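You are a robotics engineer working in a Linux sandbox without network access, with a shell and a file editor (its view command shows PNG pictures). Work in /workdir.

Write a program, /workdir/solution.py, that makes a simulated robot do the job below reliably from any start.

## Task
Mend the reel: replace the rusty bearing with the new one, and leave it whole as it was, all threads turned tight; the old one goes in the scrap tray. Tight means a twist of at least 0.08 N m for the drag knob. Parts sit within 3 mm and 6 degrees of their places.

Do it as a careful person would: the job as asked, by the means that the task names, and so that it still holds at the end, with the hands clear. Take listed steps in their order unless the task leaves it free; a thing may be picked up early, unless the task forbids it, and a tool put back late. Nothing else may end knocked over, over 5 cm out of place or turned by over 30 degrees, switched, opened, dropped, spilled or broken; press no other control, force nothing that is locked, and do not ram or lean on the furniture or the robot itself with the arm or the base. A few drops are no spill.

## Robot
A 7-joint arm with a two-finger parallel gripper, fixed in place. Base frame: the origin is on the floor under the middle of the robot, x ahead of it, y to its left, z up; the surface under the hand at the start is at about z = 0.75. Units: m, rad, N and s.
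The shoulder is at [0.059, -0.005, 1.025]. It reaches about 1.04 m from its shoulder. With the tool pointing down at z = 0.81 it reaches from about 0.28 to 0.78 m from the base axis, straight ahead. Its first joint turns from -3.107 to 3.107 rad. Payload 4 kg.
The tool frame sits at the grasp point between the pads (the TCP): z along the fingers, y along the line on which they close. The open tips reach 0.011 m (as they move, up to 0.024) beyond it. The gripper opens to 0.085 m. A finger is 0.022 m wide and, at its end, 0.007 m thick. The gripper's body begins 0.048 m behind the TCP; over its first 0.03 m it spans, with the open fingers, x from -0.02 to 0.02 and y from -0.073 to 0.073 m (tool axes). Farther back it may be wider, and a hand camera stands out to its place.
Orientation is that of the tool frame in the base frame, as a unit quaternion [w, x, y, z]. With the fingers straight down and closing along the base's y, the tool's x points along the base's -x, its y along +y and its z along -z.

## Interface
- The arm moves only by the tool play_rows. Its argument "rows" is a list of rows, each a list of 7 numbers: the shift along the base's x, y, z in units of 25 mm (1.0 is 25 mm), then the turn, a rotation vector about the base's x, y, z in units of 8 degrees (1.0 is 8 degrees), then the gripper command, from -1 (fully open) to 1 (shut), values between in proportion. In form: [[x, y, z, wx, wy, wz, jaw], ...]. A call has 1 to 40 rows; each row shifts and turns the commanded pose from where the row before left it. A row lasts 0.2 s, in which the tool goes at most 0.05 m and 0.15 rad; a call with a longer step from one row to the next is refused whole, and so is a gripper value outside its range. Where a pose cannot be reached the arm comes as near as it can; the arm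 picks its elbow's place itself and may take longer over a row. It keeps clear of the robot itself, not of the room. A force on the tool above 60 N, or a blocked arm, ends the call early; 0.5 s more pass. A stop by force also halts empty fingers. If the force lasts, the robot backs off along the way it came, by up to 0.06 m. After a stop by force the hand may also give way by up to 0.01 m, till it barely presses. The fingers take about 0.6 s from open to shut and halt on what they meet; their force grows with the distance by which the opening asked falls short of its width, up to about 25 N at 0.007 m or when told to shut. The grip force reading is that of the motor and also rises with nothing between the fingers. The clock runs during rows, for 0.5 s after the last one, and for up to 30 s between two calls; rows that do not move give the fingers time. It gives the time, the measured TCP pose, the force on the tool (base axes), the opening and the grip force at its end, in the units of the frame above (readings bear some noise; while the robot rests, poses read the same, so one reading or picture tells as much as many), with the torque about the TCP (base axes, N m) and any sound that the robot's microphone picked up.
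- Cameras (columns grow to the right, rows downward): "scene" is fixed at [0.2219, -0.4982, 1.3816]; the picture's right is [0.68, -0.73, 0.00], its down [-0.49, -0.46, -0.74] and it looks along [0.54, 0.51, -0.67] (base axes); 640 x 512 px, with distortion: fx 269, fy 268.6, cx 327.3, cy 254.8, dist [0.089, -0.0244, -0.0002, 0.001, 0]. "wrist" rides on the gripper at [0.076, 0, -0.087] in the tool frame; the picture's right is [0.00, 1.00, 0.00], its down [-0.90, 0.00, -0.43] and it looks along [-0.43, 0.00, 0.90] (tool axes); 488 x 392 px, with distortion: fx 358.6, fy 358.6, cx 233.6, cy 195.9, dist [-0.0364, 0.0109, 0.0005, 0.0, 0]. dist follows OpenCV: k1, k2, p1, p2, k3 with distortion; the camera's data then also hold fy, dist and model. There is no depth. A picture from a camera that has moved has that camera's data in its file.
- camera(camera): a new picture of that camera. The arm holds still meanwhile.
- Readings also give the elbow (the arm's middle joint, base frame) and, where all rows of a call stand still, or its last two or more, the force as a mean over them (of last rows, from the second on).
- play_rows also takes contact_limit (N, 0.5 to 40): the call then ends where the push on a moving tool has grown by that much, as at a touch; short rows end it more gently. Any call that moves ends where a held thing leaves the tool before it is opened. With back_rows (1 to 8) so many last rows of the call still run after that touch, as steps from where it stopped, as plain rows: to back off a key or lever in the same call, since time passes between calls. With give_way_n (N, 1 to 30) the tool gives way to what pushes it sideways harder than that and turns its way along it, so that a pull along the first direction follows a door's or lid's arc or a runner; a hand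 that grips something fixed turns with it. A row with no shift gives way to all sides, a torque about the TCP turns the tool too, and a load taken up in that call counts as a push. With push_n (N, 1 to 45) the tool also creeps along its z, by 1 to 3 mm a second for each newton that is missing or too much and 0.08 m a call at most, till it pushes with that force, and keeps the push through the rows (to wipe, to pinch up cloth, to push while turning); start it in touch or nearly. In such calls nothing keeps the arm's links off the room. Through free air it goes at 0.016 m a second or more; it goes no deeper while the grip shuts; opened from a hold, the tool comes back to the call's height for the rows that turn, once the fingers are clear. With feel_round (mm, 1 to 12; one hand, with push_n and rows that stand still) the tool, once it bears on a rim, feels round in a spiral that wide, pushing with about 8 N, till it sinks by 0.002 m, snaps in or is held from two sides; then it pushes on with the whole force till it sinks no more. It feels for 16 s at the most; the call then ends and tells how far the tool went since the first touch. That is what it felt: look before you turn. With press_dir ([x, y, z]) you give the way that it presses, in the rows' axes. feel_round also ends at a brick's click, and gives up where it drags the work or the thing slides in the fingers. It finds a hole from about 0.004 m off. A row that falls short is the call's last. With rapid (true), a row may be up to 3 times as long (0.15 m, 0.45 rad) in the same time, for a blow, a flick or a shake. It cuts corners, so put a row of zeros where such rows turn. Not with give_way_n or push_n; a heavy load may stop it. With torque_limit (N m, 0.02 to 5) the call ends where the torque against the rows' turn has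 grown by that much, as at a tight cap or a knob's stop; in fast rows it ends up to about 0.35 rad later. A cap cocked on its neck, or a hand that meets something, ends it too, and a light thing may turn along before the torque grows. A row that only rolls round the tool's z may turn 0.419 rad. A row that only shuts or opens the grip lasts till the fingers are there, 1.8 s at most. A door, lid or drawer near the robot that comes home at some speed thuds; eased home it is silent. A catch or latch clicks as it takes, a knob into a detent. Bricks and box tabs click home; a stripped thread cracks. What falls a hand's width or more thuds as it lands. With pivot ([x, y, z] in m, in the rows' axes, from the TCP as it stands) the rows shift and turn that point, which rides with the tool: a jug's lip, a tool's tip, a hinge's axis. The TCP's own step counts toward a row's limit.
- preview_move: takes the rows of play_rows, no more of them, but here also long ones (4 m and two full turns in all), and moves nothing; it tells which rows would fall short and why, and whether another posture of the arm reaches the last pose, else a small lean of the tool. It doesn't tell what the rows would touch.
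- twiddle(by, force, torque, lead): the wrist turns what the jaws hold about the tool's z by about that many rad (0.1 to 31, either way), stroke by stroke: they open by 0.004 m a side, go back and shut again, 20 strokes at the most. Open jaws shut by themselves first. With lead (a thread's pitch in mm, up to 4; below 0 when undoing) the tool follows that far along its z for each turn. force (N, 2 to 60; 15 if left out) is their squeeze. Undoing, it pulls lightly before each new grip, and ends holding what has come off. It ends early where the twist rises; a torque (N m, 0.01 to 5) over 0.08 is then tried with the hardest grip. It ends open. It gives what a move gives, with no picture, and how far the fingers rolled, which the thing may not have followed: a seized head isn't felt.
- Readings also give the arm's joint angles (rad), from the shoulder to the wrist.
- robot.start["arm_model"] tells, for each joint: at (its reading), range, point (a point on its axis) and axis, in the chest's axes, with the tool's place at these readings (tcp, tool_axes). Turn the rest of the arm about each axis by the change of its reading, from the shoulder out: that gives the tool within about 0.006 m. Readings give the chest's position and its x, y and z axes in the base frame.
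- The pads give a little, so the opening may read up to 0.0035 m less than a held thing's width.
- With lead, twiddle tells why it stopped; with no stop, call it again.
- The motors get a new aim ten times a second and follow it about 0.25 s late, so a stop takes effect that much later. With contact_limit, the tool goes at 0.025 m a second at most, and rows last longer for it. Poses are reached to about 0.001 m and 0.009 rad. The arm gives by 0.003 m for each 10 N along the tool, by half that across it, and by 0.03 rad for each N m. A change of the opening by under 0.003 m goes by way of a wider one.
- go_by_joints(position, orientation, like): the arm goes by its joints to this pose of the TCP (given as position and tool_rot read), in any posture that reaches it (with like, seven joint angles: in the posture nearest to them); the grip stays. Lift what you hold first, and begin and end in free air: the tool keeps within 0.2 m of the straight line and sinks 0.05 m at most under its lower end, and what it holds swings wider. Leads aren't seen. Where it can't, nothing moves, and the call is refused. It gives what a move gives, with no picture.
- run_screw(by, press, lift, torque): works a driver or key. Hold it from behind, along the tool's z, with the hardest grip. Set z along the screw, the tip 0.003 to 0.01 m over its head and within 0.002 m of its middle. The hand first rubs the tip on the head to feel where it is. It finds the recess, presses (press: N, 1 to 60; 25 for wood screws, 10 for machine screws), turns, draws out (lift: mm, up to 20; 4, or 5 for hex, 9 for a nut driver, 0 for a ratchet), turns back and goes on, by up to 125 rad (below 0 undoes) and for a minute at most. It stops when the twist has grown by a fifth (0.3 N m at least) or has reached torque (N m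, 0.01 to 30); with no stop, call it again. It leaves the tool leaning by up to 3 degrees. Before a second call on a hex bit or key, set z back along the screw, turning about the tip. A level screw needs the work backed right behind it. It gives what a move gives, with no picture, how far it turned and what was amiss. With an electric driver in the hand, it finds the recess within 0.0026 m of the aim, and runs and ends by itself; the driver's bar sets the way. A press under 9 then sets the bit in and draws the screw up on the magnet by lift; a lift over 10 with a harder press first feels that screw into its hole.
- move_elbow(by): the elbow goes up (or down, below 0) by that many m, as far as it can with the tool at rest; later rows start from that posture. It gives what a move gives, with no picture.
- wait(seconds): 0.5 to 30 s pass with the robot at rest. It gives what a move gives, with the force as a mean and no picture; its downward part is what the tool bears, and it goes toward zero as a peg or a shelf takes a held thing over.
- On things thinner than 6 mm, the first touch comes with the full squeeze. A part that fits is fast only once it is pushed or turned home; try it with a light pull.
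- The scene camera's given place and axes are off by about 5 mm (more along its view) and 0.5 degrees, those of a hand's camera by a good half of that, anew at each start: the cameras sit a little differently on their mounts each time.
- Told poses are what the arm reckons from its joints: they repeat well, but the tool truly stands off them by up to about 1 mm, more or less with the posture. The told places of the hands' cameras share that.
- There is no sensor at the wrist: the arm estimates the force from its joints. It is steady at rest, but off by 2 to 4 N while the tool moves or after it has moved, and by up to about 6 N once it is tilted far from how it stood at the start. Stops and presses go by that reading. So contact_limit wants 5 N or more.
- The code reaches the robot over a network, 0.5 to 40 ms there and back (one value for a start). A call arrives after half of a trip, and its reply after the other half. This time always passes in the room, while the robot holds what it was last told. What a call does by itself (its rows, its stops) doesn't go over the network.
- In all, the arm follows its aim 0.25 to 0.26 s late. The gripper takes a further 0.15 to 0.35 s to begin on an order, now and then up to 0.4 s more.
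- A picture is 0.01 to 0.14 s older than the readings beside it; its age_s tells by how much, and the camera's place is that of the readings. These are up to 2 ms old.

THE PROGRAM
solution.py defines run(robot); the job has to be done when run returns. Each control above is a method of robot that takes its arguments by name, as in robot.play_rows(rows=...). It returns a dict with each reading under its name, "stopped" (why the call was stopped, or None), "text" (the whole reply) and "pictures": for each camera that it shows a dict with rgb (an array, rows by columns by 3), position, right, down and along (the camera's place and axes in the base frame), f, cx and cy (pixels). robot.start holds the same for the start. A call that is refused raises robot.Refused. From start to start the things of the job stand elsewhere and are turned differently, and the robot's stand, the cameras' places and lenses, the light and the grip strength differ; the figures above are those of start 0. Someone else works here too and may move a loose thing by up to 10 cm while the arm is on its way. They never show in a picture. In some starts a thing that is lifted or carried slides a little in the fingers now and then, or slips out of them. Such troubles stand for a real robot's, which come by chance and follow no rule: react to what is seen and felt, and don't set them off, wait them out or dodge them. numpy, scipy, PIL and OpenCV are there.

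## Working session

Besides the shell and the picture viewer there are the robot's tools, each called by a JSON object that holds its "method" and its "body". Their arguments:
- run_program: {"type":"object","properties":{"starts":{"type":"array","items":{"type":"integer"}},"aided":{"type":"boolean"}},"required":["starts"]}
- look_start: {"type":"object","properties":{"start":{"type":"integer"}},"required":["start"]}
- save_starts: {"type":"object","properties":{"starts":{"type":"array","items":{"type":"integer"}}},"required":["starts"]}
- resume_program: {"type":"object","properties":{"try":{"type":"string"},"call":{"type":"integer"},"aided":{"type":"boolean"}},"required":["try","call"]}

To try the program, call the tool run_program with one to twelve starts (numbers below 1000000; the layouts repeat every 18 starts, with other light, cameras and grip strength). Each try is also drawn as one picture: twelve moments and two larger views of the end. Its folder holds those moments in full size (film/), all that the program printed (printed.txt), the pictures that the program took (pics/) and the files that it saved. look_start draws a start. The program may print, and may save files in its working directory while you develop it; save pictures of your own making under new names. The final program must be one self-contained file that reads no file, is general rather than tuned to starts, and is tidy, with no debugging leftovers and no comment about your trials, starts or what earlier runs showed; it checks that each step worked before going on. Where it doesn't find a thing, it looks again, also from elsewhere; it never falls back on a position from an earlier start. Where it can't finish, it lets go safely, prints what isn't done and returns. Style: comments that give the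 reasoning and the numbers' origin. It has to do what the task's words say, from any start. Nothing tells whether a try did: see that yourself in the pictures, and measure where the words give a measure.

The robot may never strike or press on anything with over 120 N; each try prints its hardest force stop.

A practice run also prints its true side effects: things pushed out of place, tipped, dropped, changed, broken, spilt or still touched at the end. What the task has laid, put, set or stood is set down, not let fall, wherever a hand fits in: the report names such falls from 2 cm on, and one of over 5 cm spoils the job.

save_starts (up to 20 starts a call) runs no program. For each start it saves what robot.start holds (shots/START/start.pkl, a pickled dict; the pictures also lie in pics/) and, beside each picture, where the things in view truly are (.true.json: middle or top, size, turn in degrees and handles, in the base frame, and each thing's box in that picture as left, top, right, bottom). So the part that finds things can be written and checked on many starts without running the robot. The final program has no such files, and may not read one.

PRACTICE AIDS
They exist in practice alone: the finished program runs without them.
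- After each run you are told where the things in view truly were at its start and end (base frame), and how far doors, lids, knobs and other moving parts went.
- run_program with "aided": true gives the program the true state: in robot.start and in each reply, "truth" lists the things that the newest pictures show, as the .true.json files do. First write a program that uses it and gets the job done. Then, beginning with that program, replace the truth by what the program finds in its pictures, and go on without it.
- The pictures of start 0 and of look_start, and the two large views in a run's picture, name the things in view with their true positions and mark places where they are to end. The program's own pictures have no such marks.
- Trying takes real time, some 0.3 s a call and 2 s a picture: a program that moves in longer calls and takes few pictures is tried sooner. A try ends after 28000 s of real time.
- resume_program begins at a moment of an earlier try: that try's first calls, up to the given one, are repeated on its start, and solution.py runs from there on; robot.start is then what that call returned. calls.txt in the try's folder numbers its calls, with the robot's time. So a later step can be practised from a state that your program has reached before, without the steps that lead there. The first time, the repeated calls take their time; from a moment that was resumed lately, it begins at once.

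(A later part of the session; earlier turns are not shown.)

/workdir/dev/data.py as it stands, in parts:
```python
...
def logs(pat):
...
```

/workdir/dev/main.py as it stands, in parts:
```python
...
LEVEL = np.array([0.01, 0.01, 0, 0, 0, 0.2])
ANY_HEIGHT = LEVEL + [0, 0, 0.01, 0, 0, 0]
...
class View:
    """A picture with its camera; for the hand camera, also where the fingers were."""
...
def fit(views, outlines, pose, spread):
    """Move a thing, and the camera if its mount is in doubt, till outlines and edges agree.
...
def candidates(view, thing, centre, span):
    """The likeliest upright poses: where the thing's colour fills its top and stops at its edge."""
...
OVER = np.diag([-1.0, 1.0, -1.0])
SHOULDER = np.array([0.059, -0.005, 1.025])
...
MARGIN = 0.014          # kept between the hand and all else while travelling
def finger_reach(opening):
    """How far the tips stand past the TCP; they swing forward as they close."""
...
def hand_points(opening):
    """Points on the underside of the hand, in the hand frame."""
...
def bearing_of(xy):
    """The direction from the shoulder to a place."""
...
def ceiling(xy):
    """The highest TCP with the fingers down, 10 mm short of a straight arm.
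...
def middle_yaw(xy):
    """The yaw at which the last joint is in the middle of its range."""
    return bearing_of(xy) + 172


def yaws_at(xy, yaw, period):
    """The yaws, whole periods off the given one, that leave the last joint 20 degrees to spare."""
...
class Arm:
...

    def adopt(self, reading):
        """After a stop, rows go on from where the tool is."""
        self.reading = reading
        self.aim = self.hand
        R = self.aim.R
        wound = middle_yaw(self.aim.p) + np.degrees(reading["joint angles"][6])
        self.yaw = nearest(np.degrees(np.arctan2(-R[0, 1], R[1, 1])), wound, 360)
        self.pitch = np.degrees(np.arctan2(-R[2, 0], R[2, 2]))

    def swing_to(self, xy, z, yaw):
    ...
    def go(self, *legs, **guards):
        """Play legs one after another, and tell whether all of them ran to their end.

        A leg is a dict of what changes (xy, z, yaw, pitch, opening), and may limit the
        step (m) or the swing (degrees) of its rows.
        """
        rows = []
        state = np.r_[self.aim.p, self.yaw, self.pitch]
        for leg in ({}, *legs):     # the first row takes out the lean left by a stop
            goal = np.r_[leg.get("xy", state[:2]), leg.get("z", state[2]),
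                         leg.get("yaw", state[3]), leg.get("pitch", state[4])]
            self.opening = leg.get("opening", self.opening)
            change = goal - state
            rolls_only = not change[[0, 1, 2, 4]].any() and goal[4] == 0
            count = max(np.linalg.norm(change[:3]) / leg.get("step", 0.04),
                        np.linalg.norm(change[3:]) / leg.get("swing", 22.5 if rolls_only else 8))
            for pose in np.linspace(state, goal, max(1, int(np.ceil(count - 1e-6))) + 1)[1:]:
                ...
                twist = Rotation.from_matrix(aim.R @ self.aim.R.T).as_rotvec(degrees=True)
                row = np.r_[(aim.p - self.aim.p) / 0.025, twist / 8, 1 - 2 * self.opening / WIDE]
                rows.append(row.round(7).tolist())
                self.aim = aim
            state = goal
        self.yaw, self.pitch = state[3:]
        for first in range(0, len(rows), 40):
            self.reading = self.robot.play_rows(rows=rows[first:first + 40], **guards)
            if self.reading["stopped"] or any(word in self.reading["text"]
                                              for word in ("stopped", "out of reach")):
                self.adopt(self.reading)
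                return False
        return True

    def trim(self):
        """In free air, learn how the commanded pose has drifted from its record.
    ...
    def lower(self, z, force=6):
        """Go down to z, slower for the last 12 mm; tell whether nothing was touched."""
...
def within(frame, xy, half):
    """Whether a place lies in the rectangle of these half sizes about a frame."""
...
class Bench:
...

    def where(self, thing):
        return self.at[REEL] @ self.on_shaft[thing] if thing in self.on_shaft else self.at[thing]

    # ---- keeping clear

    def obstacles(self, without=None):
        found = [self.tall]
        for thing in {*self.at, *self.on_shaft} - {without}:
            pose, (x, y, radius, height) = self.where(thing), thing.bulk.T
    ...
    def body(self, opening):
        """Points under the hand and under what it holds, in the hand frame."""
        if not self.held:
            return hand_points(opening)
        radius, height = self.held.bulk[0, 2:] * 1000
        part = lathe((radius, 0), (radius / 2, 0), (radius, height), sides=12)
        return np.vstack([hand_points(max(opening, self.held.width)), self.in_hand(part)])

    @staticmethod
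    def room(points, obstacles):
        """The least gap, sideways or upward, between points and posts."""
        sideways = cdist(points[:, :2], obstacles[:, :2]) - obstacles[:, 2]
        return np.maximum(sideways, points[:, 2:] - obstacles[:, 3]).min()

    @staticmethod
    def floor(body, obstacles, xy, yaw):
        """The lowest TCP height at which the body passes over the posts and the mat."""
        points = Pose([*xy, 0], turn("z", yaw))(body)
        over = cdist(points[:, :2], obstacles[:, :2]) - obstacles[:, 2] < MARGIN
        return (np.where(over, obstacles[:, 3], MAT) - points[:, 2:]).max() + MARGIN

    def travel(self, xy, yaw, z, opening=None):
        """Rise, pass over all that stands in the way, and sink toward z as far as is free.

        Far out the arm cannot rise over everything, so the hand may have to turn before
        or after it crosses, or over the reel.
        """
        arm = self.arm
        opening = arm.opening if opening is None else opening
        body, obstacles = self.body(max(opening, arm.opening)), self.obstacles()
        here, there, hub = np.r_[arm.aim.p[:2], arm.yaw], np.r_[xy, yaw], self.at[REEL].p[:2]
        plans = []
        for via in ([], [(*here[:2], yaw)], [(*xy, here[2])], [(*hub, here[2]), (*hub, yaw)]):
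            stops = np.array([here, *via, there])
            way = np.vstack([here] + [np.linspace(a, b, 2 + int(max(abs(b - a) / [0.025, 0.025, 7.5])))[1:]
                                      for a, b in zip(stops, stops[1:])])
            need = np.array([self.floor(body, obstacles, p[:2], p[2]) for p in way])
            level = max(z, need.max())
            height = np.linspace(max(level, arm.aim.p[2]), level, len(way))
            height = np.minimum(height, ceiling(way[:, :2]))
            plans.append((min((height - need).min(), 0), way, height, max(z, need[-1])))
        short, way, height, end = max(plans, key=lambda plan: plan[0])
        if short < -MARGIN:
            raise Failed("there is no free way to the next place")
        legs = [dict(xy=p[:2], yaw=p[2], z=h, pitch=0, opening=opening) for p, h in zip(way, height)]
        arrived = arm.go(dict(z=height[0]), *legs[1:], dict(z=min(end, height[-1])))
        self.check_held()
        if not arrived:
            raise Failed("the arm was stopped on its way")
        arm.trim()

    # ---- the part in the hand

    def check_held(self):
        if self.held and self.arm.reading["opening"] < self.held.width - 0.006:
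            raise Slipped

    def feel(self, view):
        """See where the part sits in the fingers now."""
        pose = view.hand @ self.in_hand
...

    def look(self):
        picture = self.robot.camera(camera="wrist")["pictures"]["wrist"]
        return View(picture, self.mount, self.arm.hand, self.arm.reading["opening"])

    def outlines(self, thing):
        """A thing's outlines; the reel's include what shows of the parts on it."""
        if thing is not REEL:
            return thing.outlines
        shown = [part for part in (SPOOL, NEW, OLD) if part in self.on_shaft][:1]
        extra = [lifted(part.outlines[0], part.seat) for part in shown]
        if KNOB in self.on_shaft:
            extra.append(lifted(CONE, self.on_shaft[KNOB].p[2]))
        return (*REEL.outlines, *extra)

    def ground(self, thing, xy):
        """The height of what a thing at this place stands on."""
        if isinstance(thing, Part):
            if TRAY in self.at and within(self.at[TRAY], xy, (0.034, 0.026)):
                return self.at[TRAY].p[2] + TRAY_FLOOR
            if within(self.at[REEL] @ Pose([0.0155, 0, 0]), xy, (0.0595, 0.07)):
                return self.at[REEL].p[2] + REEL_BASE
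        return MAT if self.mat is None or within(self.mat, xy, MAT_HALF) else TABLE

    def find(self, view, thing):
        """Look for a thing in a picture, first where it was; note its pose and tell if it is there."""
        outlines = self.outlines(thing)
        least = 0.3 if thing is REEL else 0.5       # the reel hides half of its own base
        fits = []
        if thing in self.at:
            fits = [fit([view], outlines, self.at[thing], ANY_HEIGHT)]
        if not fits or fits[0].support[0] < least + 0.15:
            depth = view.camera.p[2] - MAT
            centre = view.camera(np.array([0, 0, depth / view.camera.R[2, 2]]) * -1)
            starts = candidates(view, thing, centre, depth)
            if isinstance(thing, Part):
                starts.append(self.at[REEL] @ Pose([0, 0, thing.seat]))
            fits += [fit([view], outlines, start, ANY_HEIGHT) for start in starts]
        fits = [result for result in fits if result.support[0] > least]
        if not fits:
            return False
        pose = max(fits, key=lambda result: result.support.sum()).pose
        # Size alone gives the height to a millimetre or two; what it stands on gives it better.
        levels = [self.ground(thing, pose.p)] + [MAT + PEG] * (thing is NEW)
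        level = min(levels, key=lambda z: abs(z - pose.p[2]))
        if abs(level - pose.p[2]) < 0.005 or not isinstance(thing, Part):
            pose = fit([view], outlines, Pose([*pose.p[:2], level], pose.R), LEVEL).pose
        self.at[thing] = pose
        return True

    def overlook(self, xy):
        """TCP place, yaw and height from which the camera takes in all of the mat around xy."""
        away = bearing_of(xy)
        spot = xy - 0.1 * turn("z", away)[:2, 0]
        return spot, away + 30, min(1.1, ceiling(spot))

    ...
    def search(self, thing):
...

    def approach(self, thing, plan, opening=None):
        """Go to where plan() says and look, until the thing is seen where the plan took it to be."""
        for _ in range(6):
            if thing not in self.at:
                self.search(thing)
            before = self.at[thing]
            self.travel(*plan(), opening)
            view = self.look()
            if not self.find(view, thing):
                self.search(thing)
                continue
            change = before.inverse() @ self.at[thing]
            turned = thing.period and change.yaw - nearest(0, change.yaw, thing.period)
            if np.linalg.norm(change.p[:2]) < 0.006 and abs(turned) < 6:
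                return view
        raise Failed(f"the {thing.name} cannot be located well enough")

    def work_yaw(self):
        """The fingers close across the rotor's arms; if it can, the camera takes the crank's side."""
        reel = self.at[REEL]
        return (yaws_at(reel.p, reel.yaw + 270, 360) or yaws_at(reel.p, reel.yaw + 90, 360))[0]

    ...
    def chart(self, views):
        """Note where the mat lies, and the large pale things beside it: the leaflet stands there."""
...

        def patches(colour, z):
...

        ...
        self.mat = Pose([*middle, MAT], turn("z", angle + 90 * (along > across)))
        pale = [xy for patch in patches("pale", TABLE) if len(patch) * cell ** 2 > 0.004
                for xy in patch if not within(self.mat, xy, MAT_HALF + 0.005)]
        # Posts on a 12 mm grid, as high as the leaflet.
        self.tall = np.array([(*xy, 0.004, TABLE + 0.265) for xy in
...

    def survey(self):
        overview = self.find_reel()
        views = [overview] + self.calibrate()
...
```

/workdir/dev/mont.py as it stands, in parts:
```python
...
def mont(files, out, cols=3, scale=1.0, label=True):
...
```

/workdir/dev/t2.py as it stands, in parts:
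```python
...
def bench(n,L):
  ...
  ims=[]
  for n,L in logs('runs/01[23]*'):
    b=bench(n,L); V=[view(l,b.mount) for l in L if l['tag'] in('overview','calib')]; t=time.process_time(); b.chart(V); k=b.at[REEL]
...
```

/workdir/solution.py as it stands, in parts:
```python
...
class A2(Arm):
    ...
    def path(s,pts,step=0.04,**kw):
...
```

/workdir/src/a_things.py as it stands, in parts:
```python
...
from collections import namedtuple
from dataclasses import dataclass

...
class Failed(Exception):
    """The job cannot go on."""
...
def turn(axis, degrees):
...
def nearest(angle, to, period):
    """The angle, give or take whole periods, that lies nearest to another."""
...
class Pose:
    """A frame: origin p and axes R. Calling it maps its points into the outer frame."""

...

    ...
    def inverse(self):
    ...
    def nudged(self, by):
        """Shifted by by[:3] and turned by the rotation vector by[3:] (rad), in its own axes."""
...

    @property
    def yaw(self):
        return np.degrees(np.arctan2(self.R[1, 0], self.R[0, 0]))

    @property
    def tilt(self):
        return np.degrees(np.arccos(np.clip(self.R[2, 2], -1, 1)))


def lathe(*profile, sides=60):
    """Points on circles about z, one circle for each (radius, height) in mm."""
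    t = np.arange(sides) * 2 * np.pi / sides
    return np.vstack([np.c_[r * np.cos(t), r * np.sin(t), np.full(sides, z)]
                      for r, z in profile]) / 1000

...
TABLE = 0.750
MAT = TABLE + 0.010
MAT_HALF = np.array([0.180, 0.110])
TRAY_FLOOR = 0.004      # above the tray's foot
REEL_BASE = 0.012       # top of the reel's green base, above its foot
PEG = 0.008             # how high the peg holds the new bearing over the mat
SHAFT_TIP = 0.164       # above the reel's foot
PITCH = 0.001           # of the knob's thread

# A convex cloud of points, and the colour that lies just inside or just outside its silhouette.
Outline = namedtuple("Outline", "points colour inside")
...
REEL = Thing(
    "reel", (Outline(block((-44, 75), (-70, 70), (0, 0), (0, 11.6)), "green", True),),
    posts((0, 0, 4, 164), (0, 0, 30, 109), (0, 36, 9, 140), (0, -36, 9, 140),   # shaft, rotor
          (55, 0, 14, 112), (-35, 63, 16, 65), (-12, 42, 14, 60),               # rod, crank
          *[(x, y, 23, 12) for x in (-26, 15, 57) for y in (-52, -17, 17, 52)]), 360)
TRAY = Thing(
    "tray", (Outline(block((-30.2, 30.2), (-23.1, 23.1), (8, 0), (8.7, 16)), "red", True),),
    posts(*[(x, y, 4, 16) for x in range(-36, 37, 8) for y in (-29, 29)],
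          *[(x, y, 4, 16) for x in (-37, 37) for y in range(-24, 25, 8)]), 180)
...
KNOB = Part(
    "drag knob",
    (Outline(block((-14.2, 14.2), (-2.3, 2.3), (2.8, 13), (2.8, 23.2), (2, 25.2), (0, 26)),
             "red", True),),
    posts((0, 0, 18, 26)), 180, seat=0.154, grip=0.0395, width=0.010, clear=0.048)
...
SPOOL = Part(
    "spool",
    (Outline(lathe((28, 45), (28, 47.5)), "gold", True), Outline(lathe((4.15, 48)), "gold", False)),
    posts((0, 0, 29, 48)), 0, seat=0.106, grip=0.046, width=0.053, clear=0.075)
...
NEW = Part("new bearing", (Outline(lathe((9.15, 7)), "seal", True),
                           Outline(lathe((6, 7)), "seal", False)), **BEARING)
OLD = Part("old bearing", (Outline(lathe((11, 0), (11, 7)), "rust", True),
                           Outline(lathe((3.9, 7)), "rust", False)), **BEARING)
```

View /workdir/dev/m1.png

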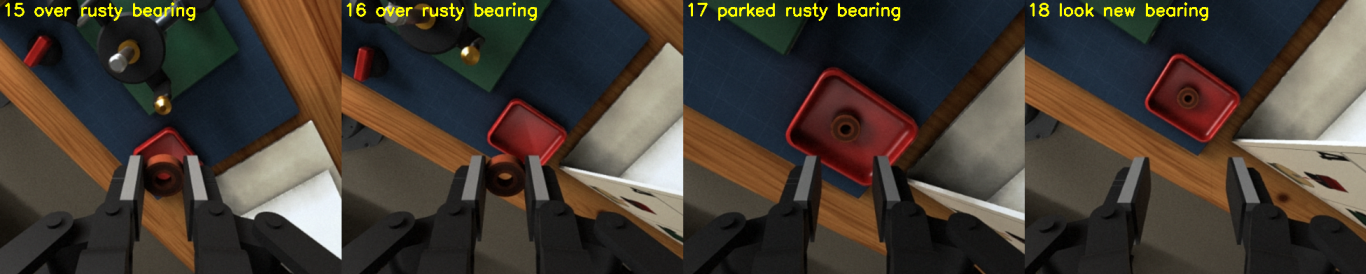

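```bash
cd /workdir && python3 - <<'EOF'
import re
def sub(path, old, new, count=1):
    s=open(path).read()
    assert s.count(old)>=1, (path, old)
    open(path,'w').write(s.replace(old,new,count))
A='src/a_things.py'; C='src/c_hand.py'; D='src/d_bench.py'
sub(A,'''PITCH = 0.001           # of the knob's thread
''','''PITCH = 0.001           # of the knob's thread
THREAD = 0.006          # how far the knob travels on it
''')
sub(C,'return bearing_of(xy) + 172','return bearing_of(xy) + 180')
sub(C,'''    def adopt(self, reading):
        """After a stop, rows go on from where the tool is."""
        self.reading = reading
        self.aim = self.hand
        R = self.aim.R
        wound = middle_yaw(self.aim.p) + np.degrees(reading["joint angles"][6])
        self.yaw = nearest(np.degrees(np.arctan2(-R[0, 1], R[1, 1])), wound, 360)
        self.pitch = np.degrees(np.arctan2(-R[2, 0], R[2, 2]))
''','''    @property
    def state(self):
        """The commanded x, y, z, yaw and pitch."""
        return np.r_[self.aim.p, self.yaw, self.pitch]

    def adopt(self, reading):
        """After a stop, rows go on from where the tool is."""
        self.reading = reading
        self.aim = self.hand
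        R = self.aim.R
        wound = middle_yaw(self.aim.p) + np.degrees(reading["joint angles"][6])
        self.yaw = nearest(np.degrees(np.arctan2(-R[0, 1], R[1, 1])), wound, 360)
        self.pitch = np.degrees(np.arctan2(-R[2, 0], R[2, 2]))
''')
sub(C,'''        rows = []
        state = np.r_[self.aim.p, self.yaw, self.pitch]
''','''        rows = []
        start = state = self.state
''')
sub(C,'''            if self.reading["stopped"] or any(word in self.reading["text"]
                                              for word in ("stopped", "out of reach")):
                self.adopt(self.reading)
                return False
        return True
''','''            text = self.reading["text"]
            if self.reading["stopped"] or "stopped" in text or "out of reach" in text:
                self.adopt(self.reading)
                if "row's line" in text:    # a guard ended it: only what was moving has changed
                    state = np.where(abs(state - start) > 1e-9, self.state, state)
                    self.aim, (self.yaw, self.pitch) = Pose(state[:3], turn("ZY", state[3:])), state[3:]
                if "left the tool" in text:
                    raise Slipped
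                return False
        return True
''')
sub(D,'''    def where(self, thing):
        return self.at[REEL] @ self.on_shaft[thing] if thing in self.on_shaft else self.at[thing]
''','''    def where(self, thing):
        """A thing's pose as last known, or None."""
        return self.at[REEL] @ self.on_shaft[thing] if thing in self.on_shaft else self.at.get(thing)

    def forget(self, thing):
        self.at.pop(thing, None)
        self.on_shaft.pop(thing, None)
''')
s=open(D).read()
a=s.index('    @staticmethod\n    def floor'); b=s.index('    # ---- the part in the hand')
s=s[:a]+'''    @staticmethod
    def floor(body, obstacles, xy, yaw, margin=MARGIN):
        """The lowest TCP height at which the body passes over the posts and the mat."""
        points = Pose([*xy, 0], turn("z", yaw))(body)
        over = cdist(points[:, :2], obstacles[:, :2]) - obstacles[:, 2] < margin
        return (np.where(over, obstacles[:, 3], MAT) - points[:, 2:]).max() + margin

    def route(self, xy, yaw, z, opening):
        """Legs that rise, pass over all that stands in the way, and sink toward z as far as is free.

        Far out the arm cannot rise over everything, so the hand may have to turn before
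        or after it crosses, or over the reel; failing that, it passes closer by.
        """
        arm = self.arm
        body, obstacles = self.body(max(opening, arm.opening)), self.obstacles()
        here, there, hub = np.r_[arm.aim.p[:2], arm.yaw], np.r_[xy, yaw], self.at[REEL].p[:2]
        for margin in (MARGIN, MARGIN / 2, 0):
            for via in ([], [(*here[:2], yaw)], [(*xy, here[2])], [(*hub, here[2]), (*hub, yaw)]):
                stops = np.array([here, *via, there])
                way = np.vstack([here] + [
                    np.linspace(a, b, 2 + int(max(abs(b - a) / [0.025, 0.025, 7.5])))[1:]
                    for a, b in zip(stops, stops[1:])])
                need = np.array([self.floor(body, obstacles, p[:2], p[2], margin) for p in way])
                level = max(z, need.max())
                height = np.linspace(max(level, arm.aim.p[2]), level, len(way))
                height = np.minimum(height, ceiling(way[:, :2]))
                if (height >= need).all():
                    legs = [dict(xy=p[:2], yaw=p[2], z=h, pitch=0, opening=opening)
                            for p, h in zip(way, height)]
                    return [dict(z=height[0]), *legs[1:], dict(z=min(max(z, need[-1]), height[-1]))]
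        raise Failed("there is no free way to the next place")

    def travel(self, xy, yaw, z, opening=None):
        arrived = self.arm.go(*self.route(xy, yaw, z, self.arm.opening if opening is None else opening))
        self.check_held()
        if not arrived:
            raise Failed("the arm was stopped on its way")
        self.arm.trim()

'''+s[b:]
a=s.index('    def look(self):'); b=s.index('    def outlines(self, thing):')
s=s[:a]+'''    def look(self):
        picture = self.robot.camera(camera="wrist")["pictures"]["wrist"]
        view = View(picture, self.mount, self.arm.hand, self.arm.reading["opening"])
        if self.held:
            self.feel(view)
        return view

'''+s[b:]
a=s.index('    def find(self, view, thing):'); b=s.index('    def overlook(self, xy):')
s=s[:a]+'''    def match(self, view, thing):
        """The pose that fits the picture best, if any fits; first tried is where the thing was."""
        outlines, before = self.outlines(thing), self.where(thing)
        least = 0.3 if thing is REEL else 0.5       # the reel hides half of its own base
        fits = [fit([view], outlines, before, ANY_HEIGHT)] if before else []
        if not fits or min(fits[0].support[0], fits[0].support.mean()) < least + 0.15:
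            depth = view.camera.p[2] - MAT
            centre = view.camera(np.array([0, 0, -depth / view.camera.R[2, 2]]))
            starts = candidates(view, thing, centre, depth)
            if isinstance(thing, Part):
                starts = [start for start in starts if within(self.at[REEL], start.p, 0.33)]
                starts += [self.at[REEL] @ Pose([0, 0, thing.seat], turn("z", yaw))
                           for yaw in range(0, max(thing.period, 1), 30)]
            elif thing is REEL and self.mount is not None:  # its bare base has no front or back
                starts = [start for start in starts if start.R[:, 0] @ before.R[:, 0] > 0]
            fits += [fit([view], outlines, start, ANY_HEIGHT) for start in starts]
        fits = [result for result in fits if min(result.support[0], result.support.mean()) > least]
        return max(fits, key=lambda result: result.support.sum()).pose if fits else None

    def find(self, view, thing):
        """Look for a thing in a picture; note its pose and tell whether it is there."""
        if thing in self.on_shaft and not self.find(view, REEL):
            return False
        pose, before = self.match(view, thing), self.where(thing)
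        if not pose:
            return False
        if isinstance(thing, Part):
            local = self.at[REEL].inverse() @ pose
            if np.linalg.norm(local.p[:2]) < 0.005 and local.p[2] > thing.seat - 0.01:
                # A knob that was not left there cannot have screwed itself down.
                z = self.on_shaft[thing].p[2] if thing in self.on_shaft else thing.seat + THREAD * (thing is KNOB)
                self.forget(thing)
                self.on_shaft[thing] = Pose([0, 0, z if abs(z - local.p[2]) < 0.005 else local.p[2]], local.R)
                return True
        # Size alone gives the height to a millimetre or two; what it stands on gives it better.
        levels = [self.ground(thing, pose.p)] + [MAT + PEG] * (thing is NEW)
        level = min(levels, key=lambda z: abs(z - pose.p[2]))
        if abs(level - pose.p[2]) < 0.005 or not isinstance(thing, Part):
            pose = fit([view], self.outlines(thing), Pose([*pose.p[:2], level], pose.R), LEVEL).pose
        if thing is REEL and before and np.linalg.norm(pose.p - before.p) < 0.002:
            pose = Pose((pose.p + before.p) / 2, pose.R)    # within one picture's error: average
        self.forget(thing)
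        self.at[thing] = pose
        return True

'''+s[b:]
a=s.index('    def approach(self, thing, plan'); b=s.index('    def work_yaw(self):')
s=s[:a]+'''    def approach(self, thing, plan, opening=None):
        """Go to where plan() says and look, until the thing is seen where the plan took it to be."""
        for _ in range(6):
            before = self.where(thing)
            self.travel(*plan(), opening)
            if not self.find(self.look(), thing):
                self.search(thing)
                continue
            change = before.inverse() @ self.where(thing)
            turned = thing.period and change.yaw - nearest(0, change.yaw, thing.period)
            if np.linalg.norm(change.p[:2]) < 0.006 and abs(turned) < 6:
                self.travel(*plan())
                return
        raise Failed(f"the {thing.name} cannot be located well enough")

'''+s[b:]
old=s[s.index('        pale = [xy for patch'):s.index('        # Posts on a 12 mm grid')]
s=s.replace(old,'''        # What is pale on the robot's side of the mat is the floor, seen past the table's edge.
        front = self.mat.R[:2, 1] * np.sign(self.mat.inverse()(SHOULDER)[1])
        pale = [xy for patch in patches("pale", TABLE) if len(patch) * cell ** 2 > 0.004 for xy in patch
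                if not within(self.mat, xy, MAT_HALF + 0.005) and (xy - middle) @ front < MAT_HALF[1] + 0.02]
''')
open(D,'w').write(s)
EOF
cat > src/e_job.py <<'EOF'

# ---------------------------------------------------------------- the job

HOVER = 0.06            # over the gripping height: the finger tips then clear every loose part
# A bore takes the shaft from 1.3 mm off, so these aims (mm, hand axes) leave no gaps between them.
# The fingers centre a part along y, which makes x the likelier error.
AIMS = ((0, 0), (1.3, 0), (-1.3, 0), (0, 1.5), (0, -1.5), (1.6, 1.6), (-1.6, -1.6), (1.6, -1.6),
        (-1.6, 1.6), (3, 0), (-3, 0))
# The knob is to hold 0.08 N m, but the arm's reading wavers by 0.1; the fingers yield at 0.45.
TIGHT = 0.25


class Job(Bench):
    """Takes parts up and puts them where they belong."""

    def __init__(self, robot):
        super().__init__(robot)
        self.wing = None                # the knob's yaw on the reel, as it was found

    # ---- taking a part

    def grip_yaw(self, part):
        """The yaw with room for the fingers that is nearest to the one at the reel."""
        pose, usual = self.where(part), self.work_yaw()
        yaws = yaws_at(pose.p, pose.yaw, part.period) if part.period else yaws_at(pose.p, usual, 15)
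        obstacles, fingers = self.obstacles(without=part), hand_points(part.clear)

        def merit(yaw):
            hand = Pose(pose.p + [0, 0, part.grip], turn("z", yaw))
            room = 0 if part in self.on_shaft else self.room(hand(fingers), obstacles)
            return min(room, 0.008), -abs(yaw - usual)

        return max(yaws, key=merit)

    def reach_for(self, part):
        """Bring the open fingers down around a part."""
        def plan():
            pose = self.where(part)
            return pose.p[:2], self.grip_yaw(part), pose.p[2] + part.grip + HOVER

        for _ in range(4):
            self.approach(part, plan, part.clear)
            pose, above = self.where(part), self.arm.aim.p[2]
            lowest = self.ground(part, pose.p) + finger_reach(part.width) + 0.001
            if self.arm.lower(max(pose.p[2] + part.grip, lowest)) and (
                    part in self.on_shaft or self.find(self.look(), part)
                    and np.linalg.norm((self.where(part).p - pose.p)[:2]) < 0.003):
                return
            self.arm.go(dict(z=above, step=0.015))
        raise Failed(f"the fingers do not get round the {part.name}")

    def close_on(self, part):
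        self.arm.go(dict(opening=0))
        if abs(self.arm.reading["opening"] - part.width) > 0.004:
            raise Slipped
        x, _, z = (self.arm.hand.inverse() @ self.where(part)).p
        self.in_hand = Pose([x, 0, z])

    def fetch(self, part):
        """Grip a part and draw it straight up, clear of any shaft or peg."""
        self.reach_for(part)
        if part is KNOB and part in self.on_shaft:
            self.unscrew()
        else:
            self.close_on(part)
        top = self.at[REEL].p[2] + SHAFT_TIP if part in self.on_shaft else self.where(part).p[2] + PEG
        self.forget(part)
        self.held = part
        if not any(self.arm.go(dict(z=top + 0.008 - self.in_hand.p[2], step=0.005), contact_limit=10)
                   for _ in range(3)):
            raise Failed(f"the {part.name} is stuck")
        self.check_held()

    # ---- the knob's thread

    def thread_left(self):
        """How far the knob has to turn to reach its seat."""
        return (self.on_shaft[KNOB].p[2] - KNOB.seat) / PITCH * 360

    def take_wing(self, way):
        """Swing the open fingers round the wing, and grip it where the wrist can turn farthest that way."""
        knob = self.where(KNOB)
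        yaw = min(yaws_at(knob.p, knob.yaw, 180), key=lambda y: way * y)
        self.arm.go(dict(opening=KNOB.clear), dict(xy=knob.p[:2], z=knob.p[2] + KNOB.grip), dict(yaw=yaw))
        self.close_on(KNOB)

    def wind(self, by, swing=22.5, **guards):
        """Turn the gripped knob, up its thread if by > 0; tell whether it went all the way."""
        start, middle = self.arm.yaw, middle_yaw(self.arm.aim.p)
        done = self.arm.go(dict(yaw=np.clip(start + by, middle - 160, middle + 160), swing=swing), **guards)
        turned = self.arm.yaw - start
        self.on_shaft[KNOB] = self.on_shaft[KNOB].nudged([0, 0, PITCH * turned / 360, 0, 0, np.radians(turned)])
        return done

    def comes_free(self):
        """Pull lightly: a thread holds the hand back by 2 mm or more of the first 3."""
        arm, z = self.arm, self.arm.aim.p[2]
        arm.go(dict(z=z + 0.003))
        if arm.aim.p[2] - arm.hand.p[2] < 0.0013 and arm.go(dict(z=z + 0.01, step=0.002), contact_limit=6):
            return True
        arm.go(dict(z=z))
        return False

    def unscrew(self):
        if self.wing is None:
            self.wing = self.on_shaft[KNOB].yaw
        while self.thread_left() < 1.5 * THREAD / PITCH * 360:
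            self.take_wing(+1)
            self.wind(180)
            if self.comes_free():
                return
        raise Failed("the drag knob does not come off")

    def catch_thread(self):
        """Give the knob its first half turn under a light push, and tell whether the thread took it."""
        self.on_shaft[KNOB] = Pose([0, 0, KNOB.seat + THREAD], turn("z", self.arm.yaw - self.at[REEL].yaw))
        self.arm.go(dict(z=self.arm.aim.p[2] - 0.001))
        self.wind(-180)
        if self.comes_free():
            self.forget(KNOB)
        return KNOB in self.on_shaft

    def tighten(self):
        """Run the knob down, then creep to its stop, where the twist builds up within 4 degrees."""
        while self.thread_left() > 25:
            self.take_wing(-1)
            self.wind(-min(180, self.thread_left() - 20))
        self.take_wing(-1)
        stalled = None
        for _ in range(12):
            if self.wind(-60, swing=1, torque_limit=TIGHT):
                self.take_wing(-1)
            elif stalled is not None and stalled - self.thread_left() < 4:
                return      # noise can end a turn too, but not twice at one place
            else:
                stalled = self.thread_left()
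        raise Failed("the drag knob does not come tight")

    # ---- putting a part somewhere

    def touch_down(self, z):
        """Lower the part till it touches, and tell how far over z its underside has stopped."""
        self.arm.lower(z - 0.005 - self.in_hand.p[2])
        self.check_held()
        self.look()
        return (self.arm.hand @ self.in_hand).p[2] - z

    def let_go(self, part, opening):
        """Open, rise and see where the part has been left."""
        arm = self.arm
        self.held = None
        arm.go(dict(opening=opening), dict(z=min(arm.aim.p[2] + HOVER, ceiling(arm.aim.p[:2])), step=0.015))
        if not self.find(self.look(), part):
            self.search(part)

    def leave(self, opening):
        """Let go of the part where it stands."""
        part = self.held
        self.at[part] = self.arm.hand @ self.in_hand
        self.let_go(part, opening)

    def free_spot(self):
        """The place on the mat, and the yaw, that leave most room, up to 25 mm, around hand and part."""
        part, axis, usual = self.held, self.at[REEL].p[:2], self.work_yaw()
        body, obstacles = self.body(part.clear), self.obstacles()
        half = MAT_HALF - part.bulk[0, 2]
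        options = []
        for x in np.arange(-half[0], half[0], 0.01):
            for y in np.arange(-half[1], half[1], 0.01):
                xy = self.mat(np.array([x, y, 0]))[:2]
                for yaw in yaws_at(xy, usual, 90 if part.period else 360):
                    hand = Pose([*xy, MAT + part.grip], turn("z", yaw))
                    room = min(self.room(hand(body), obstacles), *(half - np.abs([x, y])), 0.025,
                               ceiling(xy) - (MAT + SHAFT_TIP + part.grip))
                    options.append((room - 0.03 * np.linalg.norm(xy - axis) - 1e-5 * abs(yaw - usual), xy, yaw))
        return max(options, key=lambda option: option[0])[1:]

    def park(self):
        """Stand the part on the mat."""
        part = self.held
        for _ in range(4):
            self.travel(*self.free_spot(), MAT + 0.035 - self.in_hand.p[2])
            self.look()
            if self.touch_down(MAT) < 0.006:
                self.leave(min(part.clear, part.width + 0.02))
                return
            for thing in list(self.at):     # something has been put there meanwhile
                self.search(thing)
        raise Failed(f"there is no place for the {part.name}")

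    def in_tray(self, part):
        return within(self.at[TRAY], self.where(part).p, TRAY_INSIDE)

    def scrap(self):
        """Set the old bearing down in the tray, with the fingers square to its sides."""
        def plan():
            tray, usual = self.at[TRAY], self.work_yaw()
            body, obstacles = self.body(0.025), self.obstacles(without=TRAY)
            options = [(tray(np.array([x, 0, TRAY_FLOOR + finger_reach(0)])), yaw)
                       for x in (0, -0.007, 0.007) for yaw in yaws_at(tray.p, tray.yaw, 90)]
            tcp, yaw = max(options, key=lambda option: (
                min(self.room(Pose(option[0], turn("z", option[1]))(body), obstacles), MARGIN),
                -abs(option[1] - usual)))
            return tcp[:2], yaw, tcp[2] + 0.11      # from this high the fingers hide none of the tray

        for _ in range(4):
            self.approach(TRAY, plan)
            # The finger tips reach 4 mm below the bearing, and touch first.
            if self.touch_down(self.at[TRAY].p[2] + TRAY_FLOOR) < 0.009:
                self.leave(0.025)       # any wider, and the fingers would wedge in the tray
                if not self.in_tray(OLD):
                    raise Slipped
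                return
        raise Failed("the old bearing does not get down into the tray")

    def refit(self):
        """Slide the part down the shaft to its seat; screw the knob on."""
        part = self.held
        rest = part.seat + THREAD * (part is KNOB)

        def plan():
            reel, yaw = self.at[REEL], self.work_yaw()
            if part is KNOB:    # it comes tight some 8 degrees past whole turns, and then stands as it did
                yaw = max(yaws_at(reel.p, reel.yaw + self.wing + 8, 180))
            aside = np.r_[aim, 0] / 1000 - self.in_hand.p
            tcp = reel.p + [0, 0, SHAFT_TIP + MARGIN] + turn("z", yaw) @ aside
            return tcp[:2], yaw, tcp[2]

        for aim in AIMS:
            self.approach(REEL, plan)
            gap = self.touch_down(self.at[REEL].p[2] + rest)
            if 0.003 < gap < SHAFT_TIP - rest - 0.004:      # it is on the shaft, and only caught
                gap = self.touch_down(self.at[REEL].p[2] + rest)
            if gap < 0.003 and (part is not KNOB or self.catch_thread()):
                break
        else:
            raise Failed(f"the {part.name} does not go on the shaft")
        self.held = None
        if part is KNOB:
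            self.tighten()
        else:
            self.on_shaft[part] = Pose([0, 0, rest])
        self.let_go(part, part.clear)
        if part not in self.on_shaft or self.on_shaft[part].p[2] > part.seat + 0.003:
            raise Slipped

    # ---- the whole

    def move(self, part, put):
        """Take a part and put it away; if it is lost on the way, find it and begin again."""
        for _ in range(5):
            try:
                self.fetch(part)
                put()
                return
            except Slipped:
                self.held = None
                self.arm.rest(1.5)      # it may still be rolling
                self.arm.go(dict(opening=part.clear))
                self.search(part)
                if part is OLD and self.in_tray(part):
                    return
        raise Failed(f"the {part.name} keeps slipping")

    def withdraw(self):
        """Put down what is still held, and take the hand away from the work."""
        if self.held:
            with suppress(Failed, Slipped, self.robot.Refused):
                self.park()
        self.held = None
        with suppress(Failed, Slipped, self.robot.Refused):
            self.arm.go(dict(opening=max(self.arm.opening, self.arm.reading["opening"] + 0.004)))
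            if REEL in self.at:
                self.travel(*self.overlook(self.at[REEL].p[:2]))


def run(robot):
    job = Job(robot)
    steps = [("take the drag knob off", KNOB, job.park),
             ("take the spool off", SPOOL, job.park),
             ("put the rusty bearing in the tray", OLD, job.scrap),
             ("fit the new bearing", NEW, job.refit),
             ("put the spool back", SPOOL, job.refit),
             ("screw the drag knob tight", KNOB, job.refit)]
    try:
        job.survey()
        while steps:
            job.move(*steps[0][1:])
            steps.pop(0)
        print("The reel is mended, and the rusty bearing lies in the tray.")
    except (Failed, robot.Refused) as why:
        print(f"Stopped, because {why}. Not done: {'; '.join(step[0] for step in steps)}.")
    job.withdraw()
EOF
python3 - <<'EOF'
def sub(path, old, new, count=1):
    s=open(path).read()
    assert s.count(old)>=1, (path, old)
    open(path,'w').write(s.replace(old,new,count))
sub('/workdir/src/a_things.py','from dataclasses import dataclass','from contextlib import suppress\nfrom dataclasses import dataclass')
sub('/workdir/src/a_things.py',"TRAY_FLOOR = 0.004 ","TRAY_INSIDE = np.array([0.034, 0.026])      # half sizes\nTRAY_FLOOR = 0.004 ")
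sub('/workdir/src/d_bench.py',"(0.034, 0.026)","TRAY_INSIDE")
EOF
cat > dev/hook.py <<'EOF'


# ================================================================ dev hook (not part of the final program)
import pickle, time, traceback
_run = run
_NAMES = {NEW: 'new bearing', OLD: 'rusty bearing', SPOOL: 'reel spool', KNOB: 'drag knob', TRAY: 'scrap tray'}
_f = lambda v, k=1000: ' '.join('%.1f' % (x * k) for x in v)


class _Logged:
    def __init__(s, robot):
        s.r = robot; s.start = robot.start; s.Refused = robot.Refused; s.log = []; s.out = open('trace.txt', 'w'); s.n = 0
        s.now = {k: v for k, v in robot.start.items() if k not in ('pictures', 'truth')}; s.truth = robot.start.get('truth', []); s.stack = []; s.job = None; s.seen = {}

    def say(s, *a, loud=False):
        line = '%3d %5.1f ' % (s.n, s.now['time_s']) + ' '.join(str(x) for x in a)
        s.out.write(line + '\n'); s.out.flush()
        if loud: print(line[:200])

    def T(s, name):
        for t in s.truth:
            if t['name'] == name and 'centre' in t: return t

    def __getattr__(s, name):
        def call(**kw):
            r = getattr(s.r, name)(**kw); s.n += 1
            if name == 'camera':
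                s.truth = r.get('truth', []); j = s.job
                state = dict(mount=j.mount, at={k.name: (v.p, v.R) for k, v in j.at.items()}, on={k.name: (v.p, v.R) for k, v in j.on_shaft.items()},
                             held=j.held and j.held.name, in_hand=j.in_hand and (j.in_hand.p, j.in_hand.R), tall=j.tall, mat=j.mat and (j.mat.p, j.mat.R))
                s.log.append(dict(tag='/'.join(s.stack), n=s.n, pic=r['pictures'][kw['camera']], truth=s.truth, now=s.now, state=state))
                s.say('picture', len(s.log) - 1, '/'.join(s.stack))
                for t in s.truth:
                    if 'centre' in t and t['name'] in ('new bearing', 'scrap tray', 'fishing reel', 'reel spool', 'drag knob', 'rusty bearing'):
                        if j.held and _NAMES[j.held] == t['name']: s.seen.pop(t['name'], None); continue
                        o = s.seen.get(t['name'])
                        if o and np.linalg.norm(np.array(o['centre']) - t['centre']) > 0.008: s.say('TRUE MOVE', t['name'], o['centre'], t['centre'], t.get('yaw'), t.get('tilt'), loud=True)
                        s.seen[t['name']] = t
            else:
                s.now = {k: v for k, v in r.items() if k not in ('pictures', 'truth')}
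                extra = [x for x in r['text'].split('\n') if not x.startswith(('chest', 'elbow', 'time_s', 'position', 'tool_rot', 'contact_f', 'wrist_t', 'opening', 'finger_f', 'joint', 'mean'))]
                w, x, y, z = r['tool_rot']; R = Rotation.from_quat([x, y, z, w]).as_matrix() @ OVER
                s.say('  ', s.stack[-1] if s.stack else '', name, len(kw.get('rows', [])), {k: v for k, v in kw.items() if k not in ('rows', 'like', 'position', 'orientation')} or '',
                      'p', _f(r['position']), 'yaw %.1f' % (Pose([0, 0, 0], R).yaw % 360), 'q7 %.0f' % np.degrees(r['joint angles'][6]), 'F', _f(r['contact_force'], 1), 'Tz', r['wrist_torque'][2], 'o', r['opening'], ' | '.join(extra)[:150])
                if any(w in r['text'] for w in ('left the', 'out of reach', 'blocked', 'above 60')) or r['stopped'] and 'line' not in r['text']: s.say('EVENT', '/'.join(s.stack), _f(r['position']), extra, loud=True)
            return r
        return call


def run(robot):
    L = _Logged(robot)

    def wrap(name):
        f = getattr(Job, name)
        def g(self, *a, **k):
            L.job = self
            tag = name + ''.join(':' + x.name.split()[0] for x in a if isinstance(x, Thing))
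            quiet = name in ('find', 'feel')
            if not quiet: L.stack.append(tag)
            t0 = time.process_time(); before = self.in_hand
            try:
                r = f(self, *a, **k)
            except (Failed, Slipped) as e:
                if not getattr(e, 'told', 0): e.told = 1; L.say('RAISED', type(e).__name__, e, '/'.join(L.stack), loud=True)
                raise
            finally:
                if not quiet: L.stack.pop()
            if name == 'find':
                th = a[1]; msg = 'not found'
                t = L.T(_NAMES.get(th, 'fishing reel'))
                if r:
                    p = self.where(th); msg = 'at ' + _f(p.p) + ' yaw %.1f' % p.yaw + (' on shaft' if th in self.on_shaft else '')
                    if t and th is not REEL: msg += ' err ' + _f(p(np.array([0, 0, th.bulk[0, 3] / 2])) - t['centre'])
                L.say('find', th.name, msg, 'true', t and (t['centre'], t['yaw'], t['tilt']), 'cpu %.1f' % (time.process_time() - t0))
            if name == 'feel':
                t = L.T(_NAMES[self.held]); slid = abs(self.in_hand.p[2] - before.p[2]) > 0.003
                L.say('feel', self.held.name, _f(self.in_hand.p), 'true', t and (_f(self.arm.hand.inverse()(np.array(t['centre'])) - [0, 0, self.held.bulk[0, 3] / 2]), t['tilt']), loud=slid)
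            if name in ('touch_down', 'comes_free', 'catch_thread'): L.say(name, r)
            if name == 'calibrate': L.say('calibrated', _f(self.at[REEL].p), self.at[REEL].yaw, _f(self.mount))
            return r
        setattr(Job, name, g)

    for name in ('find', 'feel', 'survey', 'calibrate', 'search', 'approach', 'reach_for', 'close_on', 'fetch', 'take_wing', 'wind', 'comes_free', 'unscrew', 'catch_thread',
                 'tighten', 'touch_down', 'let_go', 'park', 'scrap', 'refit', 'move', 'withdraw', 'travel', 'right', 'nudge'):
        if hasattr(Job, name): wrap(name)
    try:
        _run(L)
    except Exception:
        print(traceback.format_exc()[-900:])
    finally:
        L.say('end, cpu %.0f' % time.process_time(), loud=True)
        pickle.dump(L.log, open('log.pkl', 'wb'))
EOF
cat > dev/build.sh <<'EOF'
# sh dev/build.sh [final]
cat /workdir/src/*.py > /workdir/dev/main.py
if [ "$1" = final ]; then cp /workdir/dev/main.py /workdir/solution.py; else cat /workdir/dev/main.py /workdir/dev/hook.py > /workdir/solution.py; fi
EOF
sh dev/build.sh && cat > dev/t5.py <<'EOF'
import sys,time; sys.path.insert(0,'dev')
from t2 import *
ims=[]
for n,L in logs('runs/01[23]*'):
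    b0=bench(n,L); r=R(); r.start=L[0]['now']; b=Job(r); b.mount=b0.mount; b.at=b0.at
    V=[view(l,b.mount) for l in L if l['tag'] in('overview','calib')]; b.chart(V); k=b.at[REEL]
    for th in (TRAY,NEW): assert any(b.find(v,th) for v in V)
    out=n
    for part in (KNOB,SPOOL):
        b.forget(part); b.held=part; b.in_hand=Pose([0,0,-part.grip]); t=time.process_time(); xy,yaw=b.free_spot()
        room=b.room(Pose([*xy,MAT+part.grip],turn('z',yaw))(b.body(part.clear)),b.obstacles())
        out+=f' | {f((xy-k.p[:2])*1000)} yaw {yaw:.0f} room {room*1000:.0f} {time.process_time()-t:.1f}s'; b.at[part]=Pose([*xy,MAT],turn('z',yaw))
    b.held=None; out+=f' grip yaws {[round(b.grip_yaw(p)) for p in (NEW,SPOOL,KNOB)]}'
    b.forget(OLD); b.held=OLD; b.in_hand=Pose([0,0,-OLD.grip]); tray=b.at[TRAY]
    out+=' tray '+' '.join(f"{y:.0f}:"+'/'.join('%.0f'%(1000*b.room(Pose(tray(np.array([x,0,.0285])),turn('z',y))(b.body(.025)),b.obstacles(without=TRAY))) for x in (-.007,0,.007)) for y in yaws_at(tray.p,tray.yaw,90))
    print(out)
    im=np.zeros((320,320,3),np.uint8); px=lambda p:tuple(np.round((np.array(p[:2])-k.p[:2])*500+160).astype(int)[::-1].tolist())
    for o in b.obstacles(): cv2.circle(im,px(o),max(1,int(o[2]*500)),(255,255,255) if o[3]>1 else (0,255,0),1)
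    cv2.polylines(im,[np.array([px(b.mat(np.r_[MAT_HALF*s,0])) for s in((1,1),(1,-1),(-1,-1),(-1,1))])],True,(255,0,0)); cv2.putText(im,n,(3,12),0,.4,(0,255,255)); ims.append(im)
mont(ims,'dev/m1.png',4,1)
EOF
python3 dev/t5.py
```

```text
012_start1 | -38.0 128.0 yaw 270 room 26 2.6s | -79.0  99.0 yaw 270 room 3 0.4s grip yaws [270, 180, 270] tray -0:-0/-3/2 90:1/-0/2 180:-0/-3/2 270:4/11/13
012_start2 | -48.0 126.0 yaw 270 room 26 1.7s |  61.0 -123.0 yaw 270 room 14 0.4s grip yaws [270, 270, 270] tray -0:4/10/12 90:-2/-1/-2 180:4/10/12 270:7/14/12
012_start5 | -38.0 128.0 yaw 270 room 26 1.6s | -79.0  99.0 yaw 270 room 4 0.4s grip yaws [270, 180, 270] tray -0:-2/5/6 90:1/-0/2 180:-2/5/6 270:4/10/13
013_start0 | -48.0 126.0 yaw 270 room 26 1.4s |   1.0 107.0 yaw 270 room 5 0.3s grip yaws [210, 225, 270] tray -0:2/-0/5 90:1/-0/1 180:2/-0/5 270:8/14/13
013_start11 | -78.0 -102.0 yaw 180 room 21 1.4s |   1.0 109.0 yaw 270 room 7 0.4s grip yaws [210, 210, 180] tray 104:20/20/20 194:0/0/0 284:20/20/20
013_start12 | -38.0 128.0 yaw 271 room 26 1.5s | -79.0  99.0 yaw 271 room 3 0.2s grip yaws [271, 181, 271] tray -0:-1/6/13 90:-0/-1/1 180:-1/6/13 270:4/10/12
013_start3 | -38.0 128.0 yaw 271 room 26 1.1s | -79.0  99.0 yaw 271 room 3 0.3s grip yaws [271, 181, 91] tray -0:0/-3/2 90:2/-0/2 180:0/-3/2 270:5/12/12
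013_start4 | -40.0 128.0 yaw 271 room 27 1.2s | -81.0  99.0 yaw 271 room 3 0.2s grip yaws [271, 181, 271] tray 0:8/8/9 90:1/-0/2 180:8/8/9 270:4/11/12
013_start6 | -48.0 126.0 yaw 270 room 26 1.3s |   1.0 107.0 yaw 270 room 5 0.3s grip yaws [210, 225, 270] tray -1:-3/2/-2 89:-0/0/-0 179:-3/2/-2 269:1/7/14
013_start7 | -40.0 128.0 yaw 270 room 26 1.5s |  59.0 -121.0 yaw 270 room 14 0.3s grip yaws [270, 270, 270] tray -1:-1/-1/-1 89:-2/-2/-2 179:-1/-1/-1 269:-2/2/9
013_start9 | -38.0 128.0 yaw 270 room 26 1.6s | -79.0  99.0 yaw 270 room 3 0.4s grip yaws [270, 180, 270] tray -0:4/2/7 90:-1/-1/-1 180:4/2/7 270:7/12/13
```

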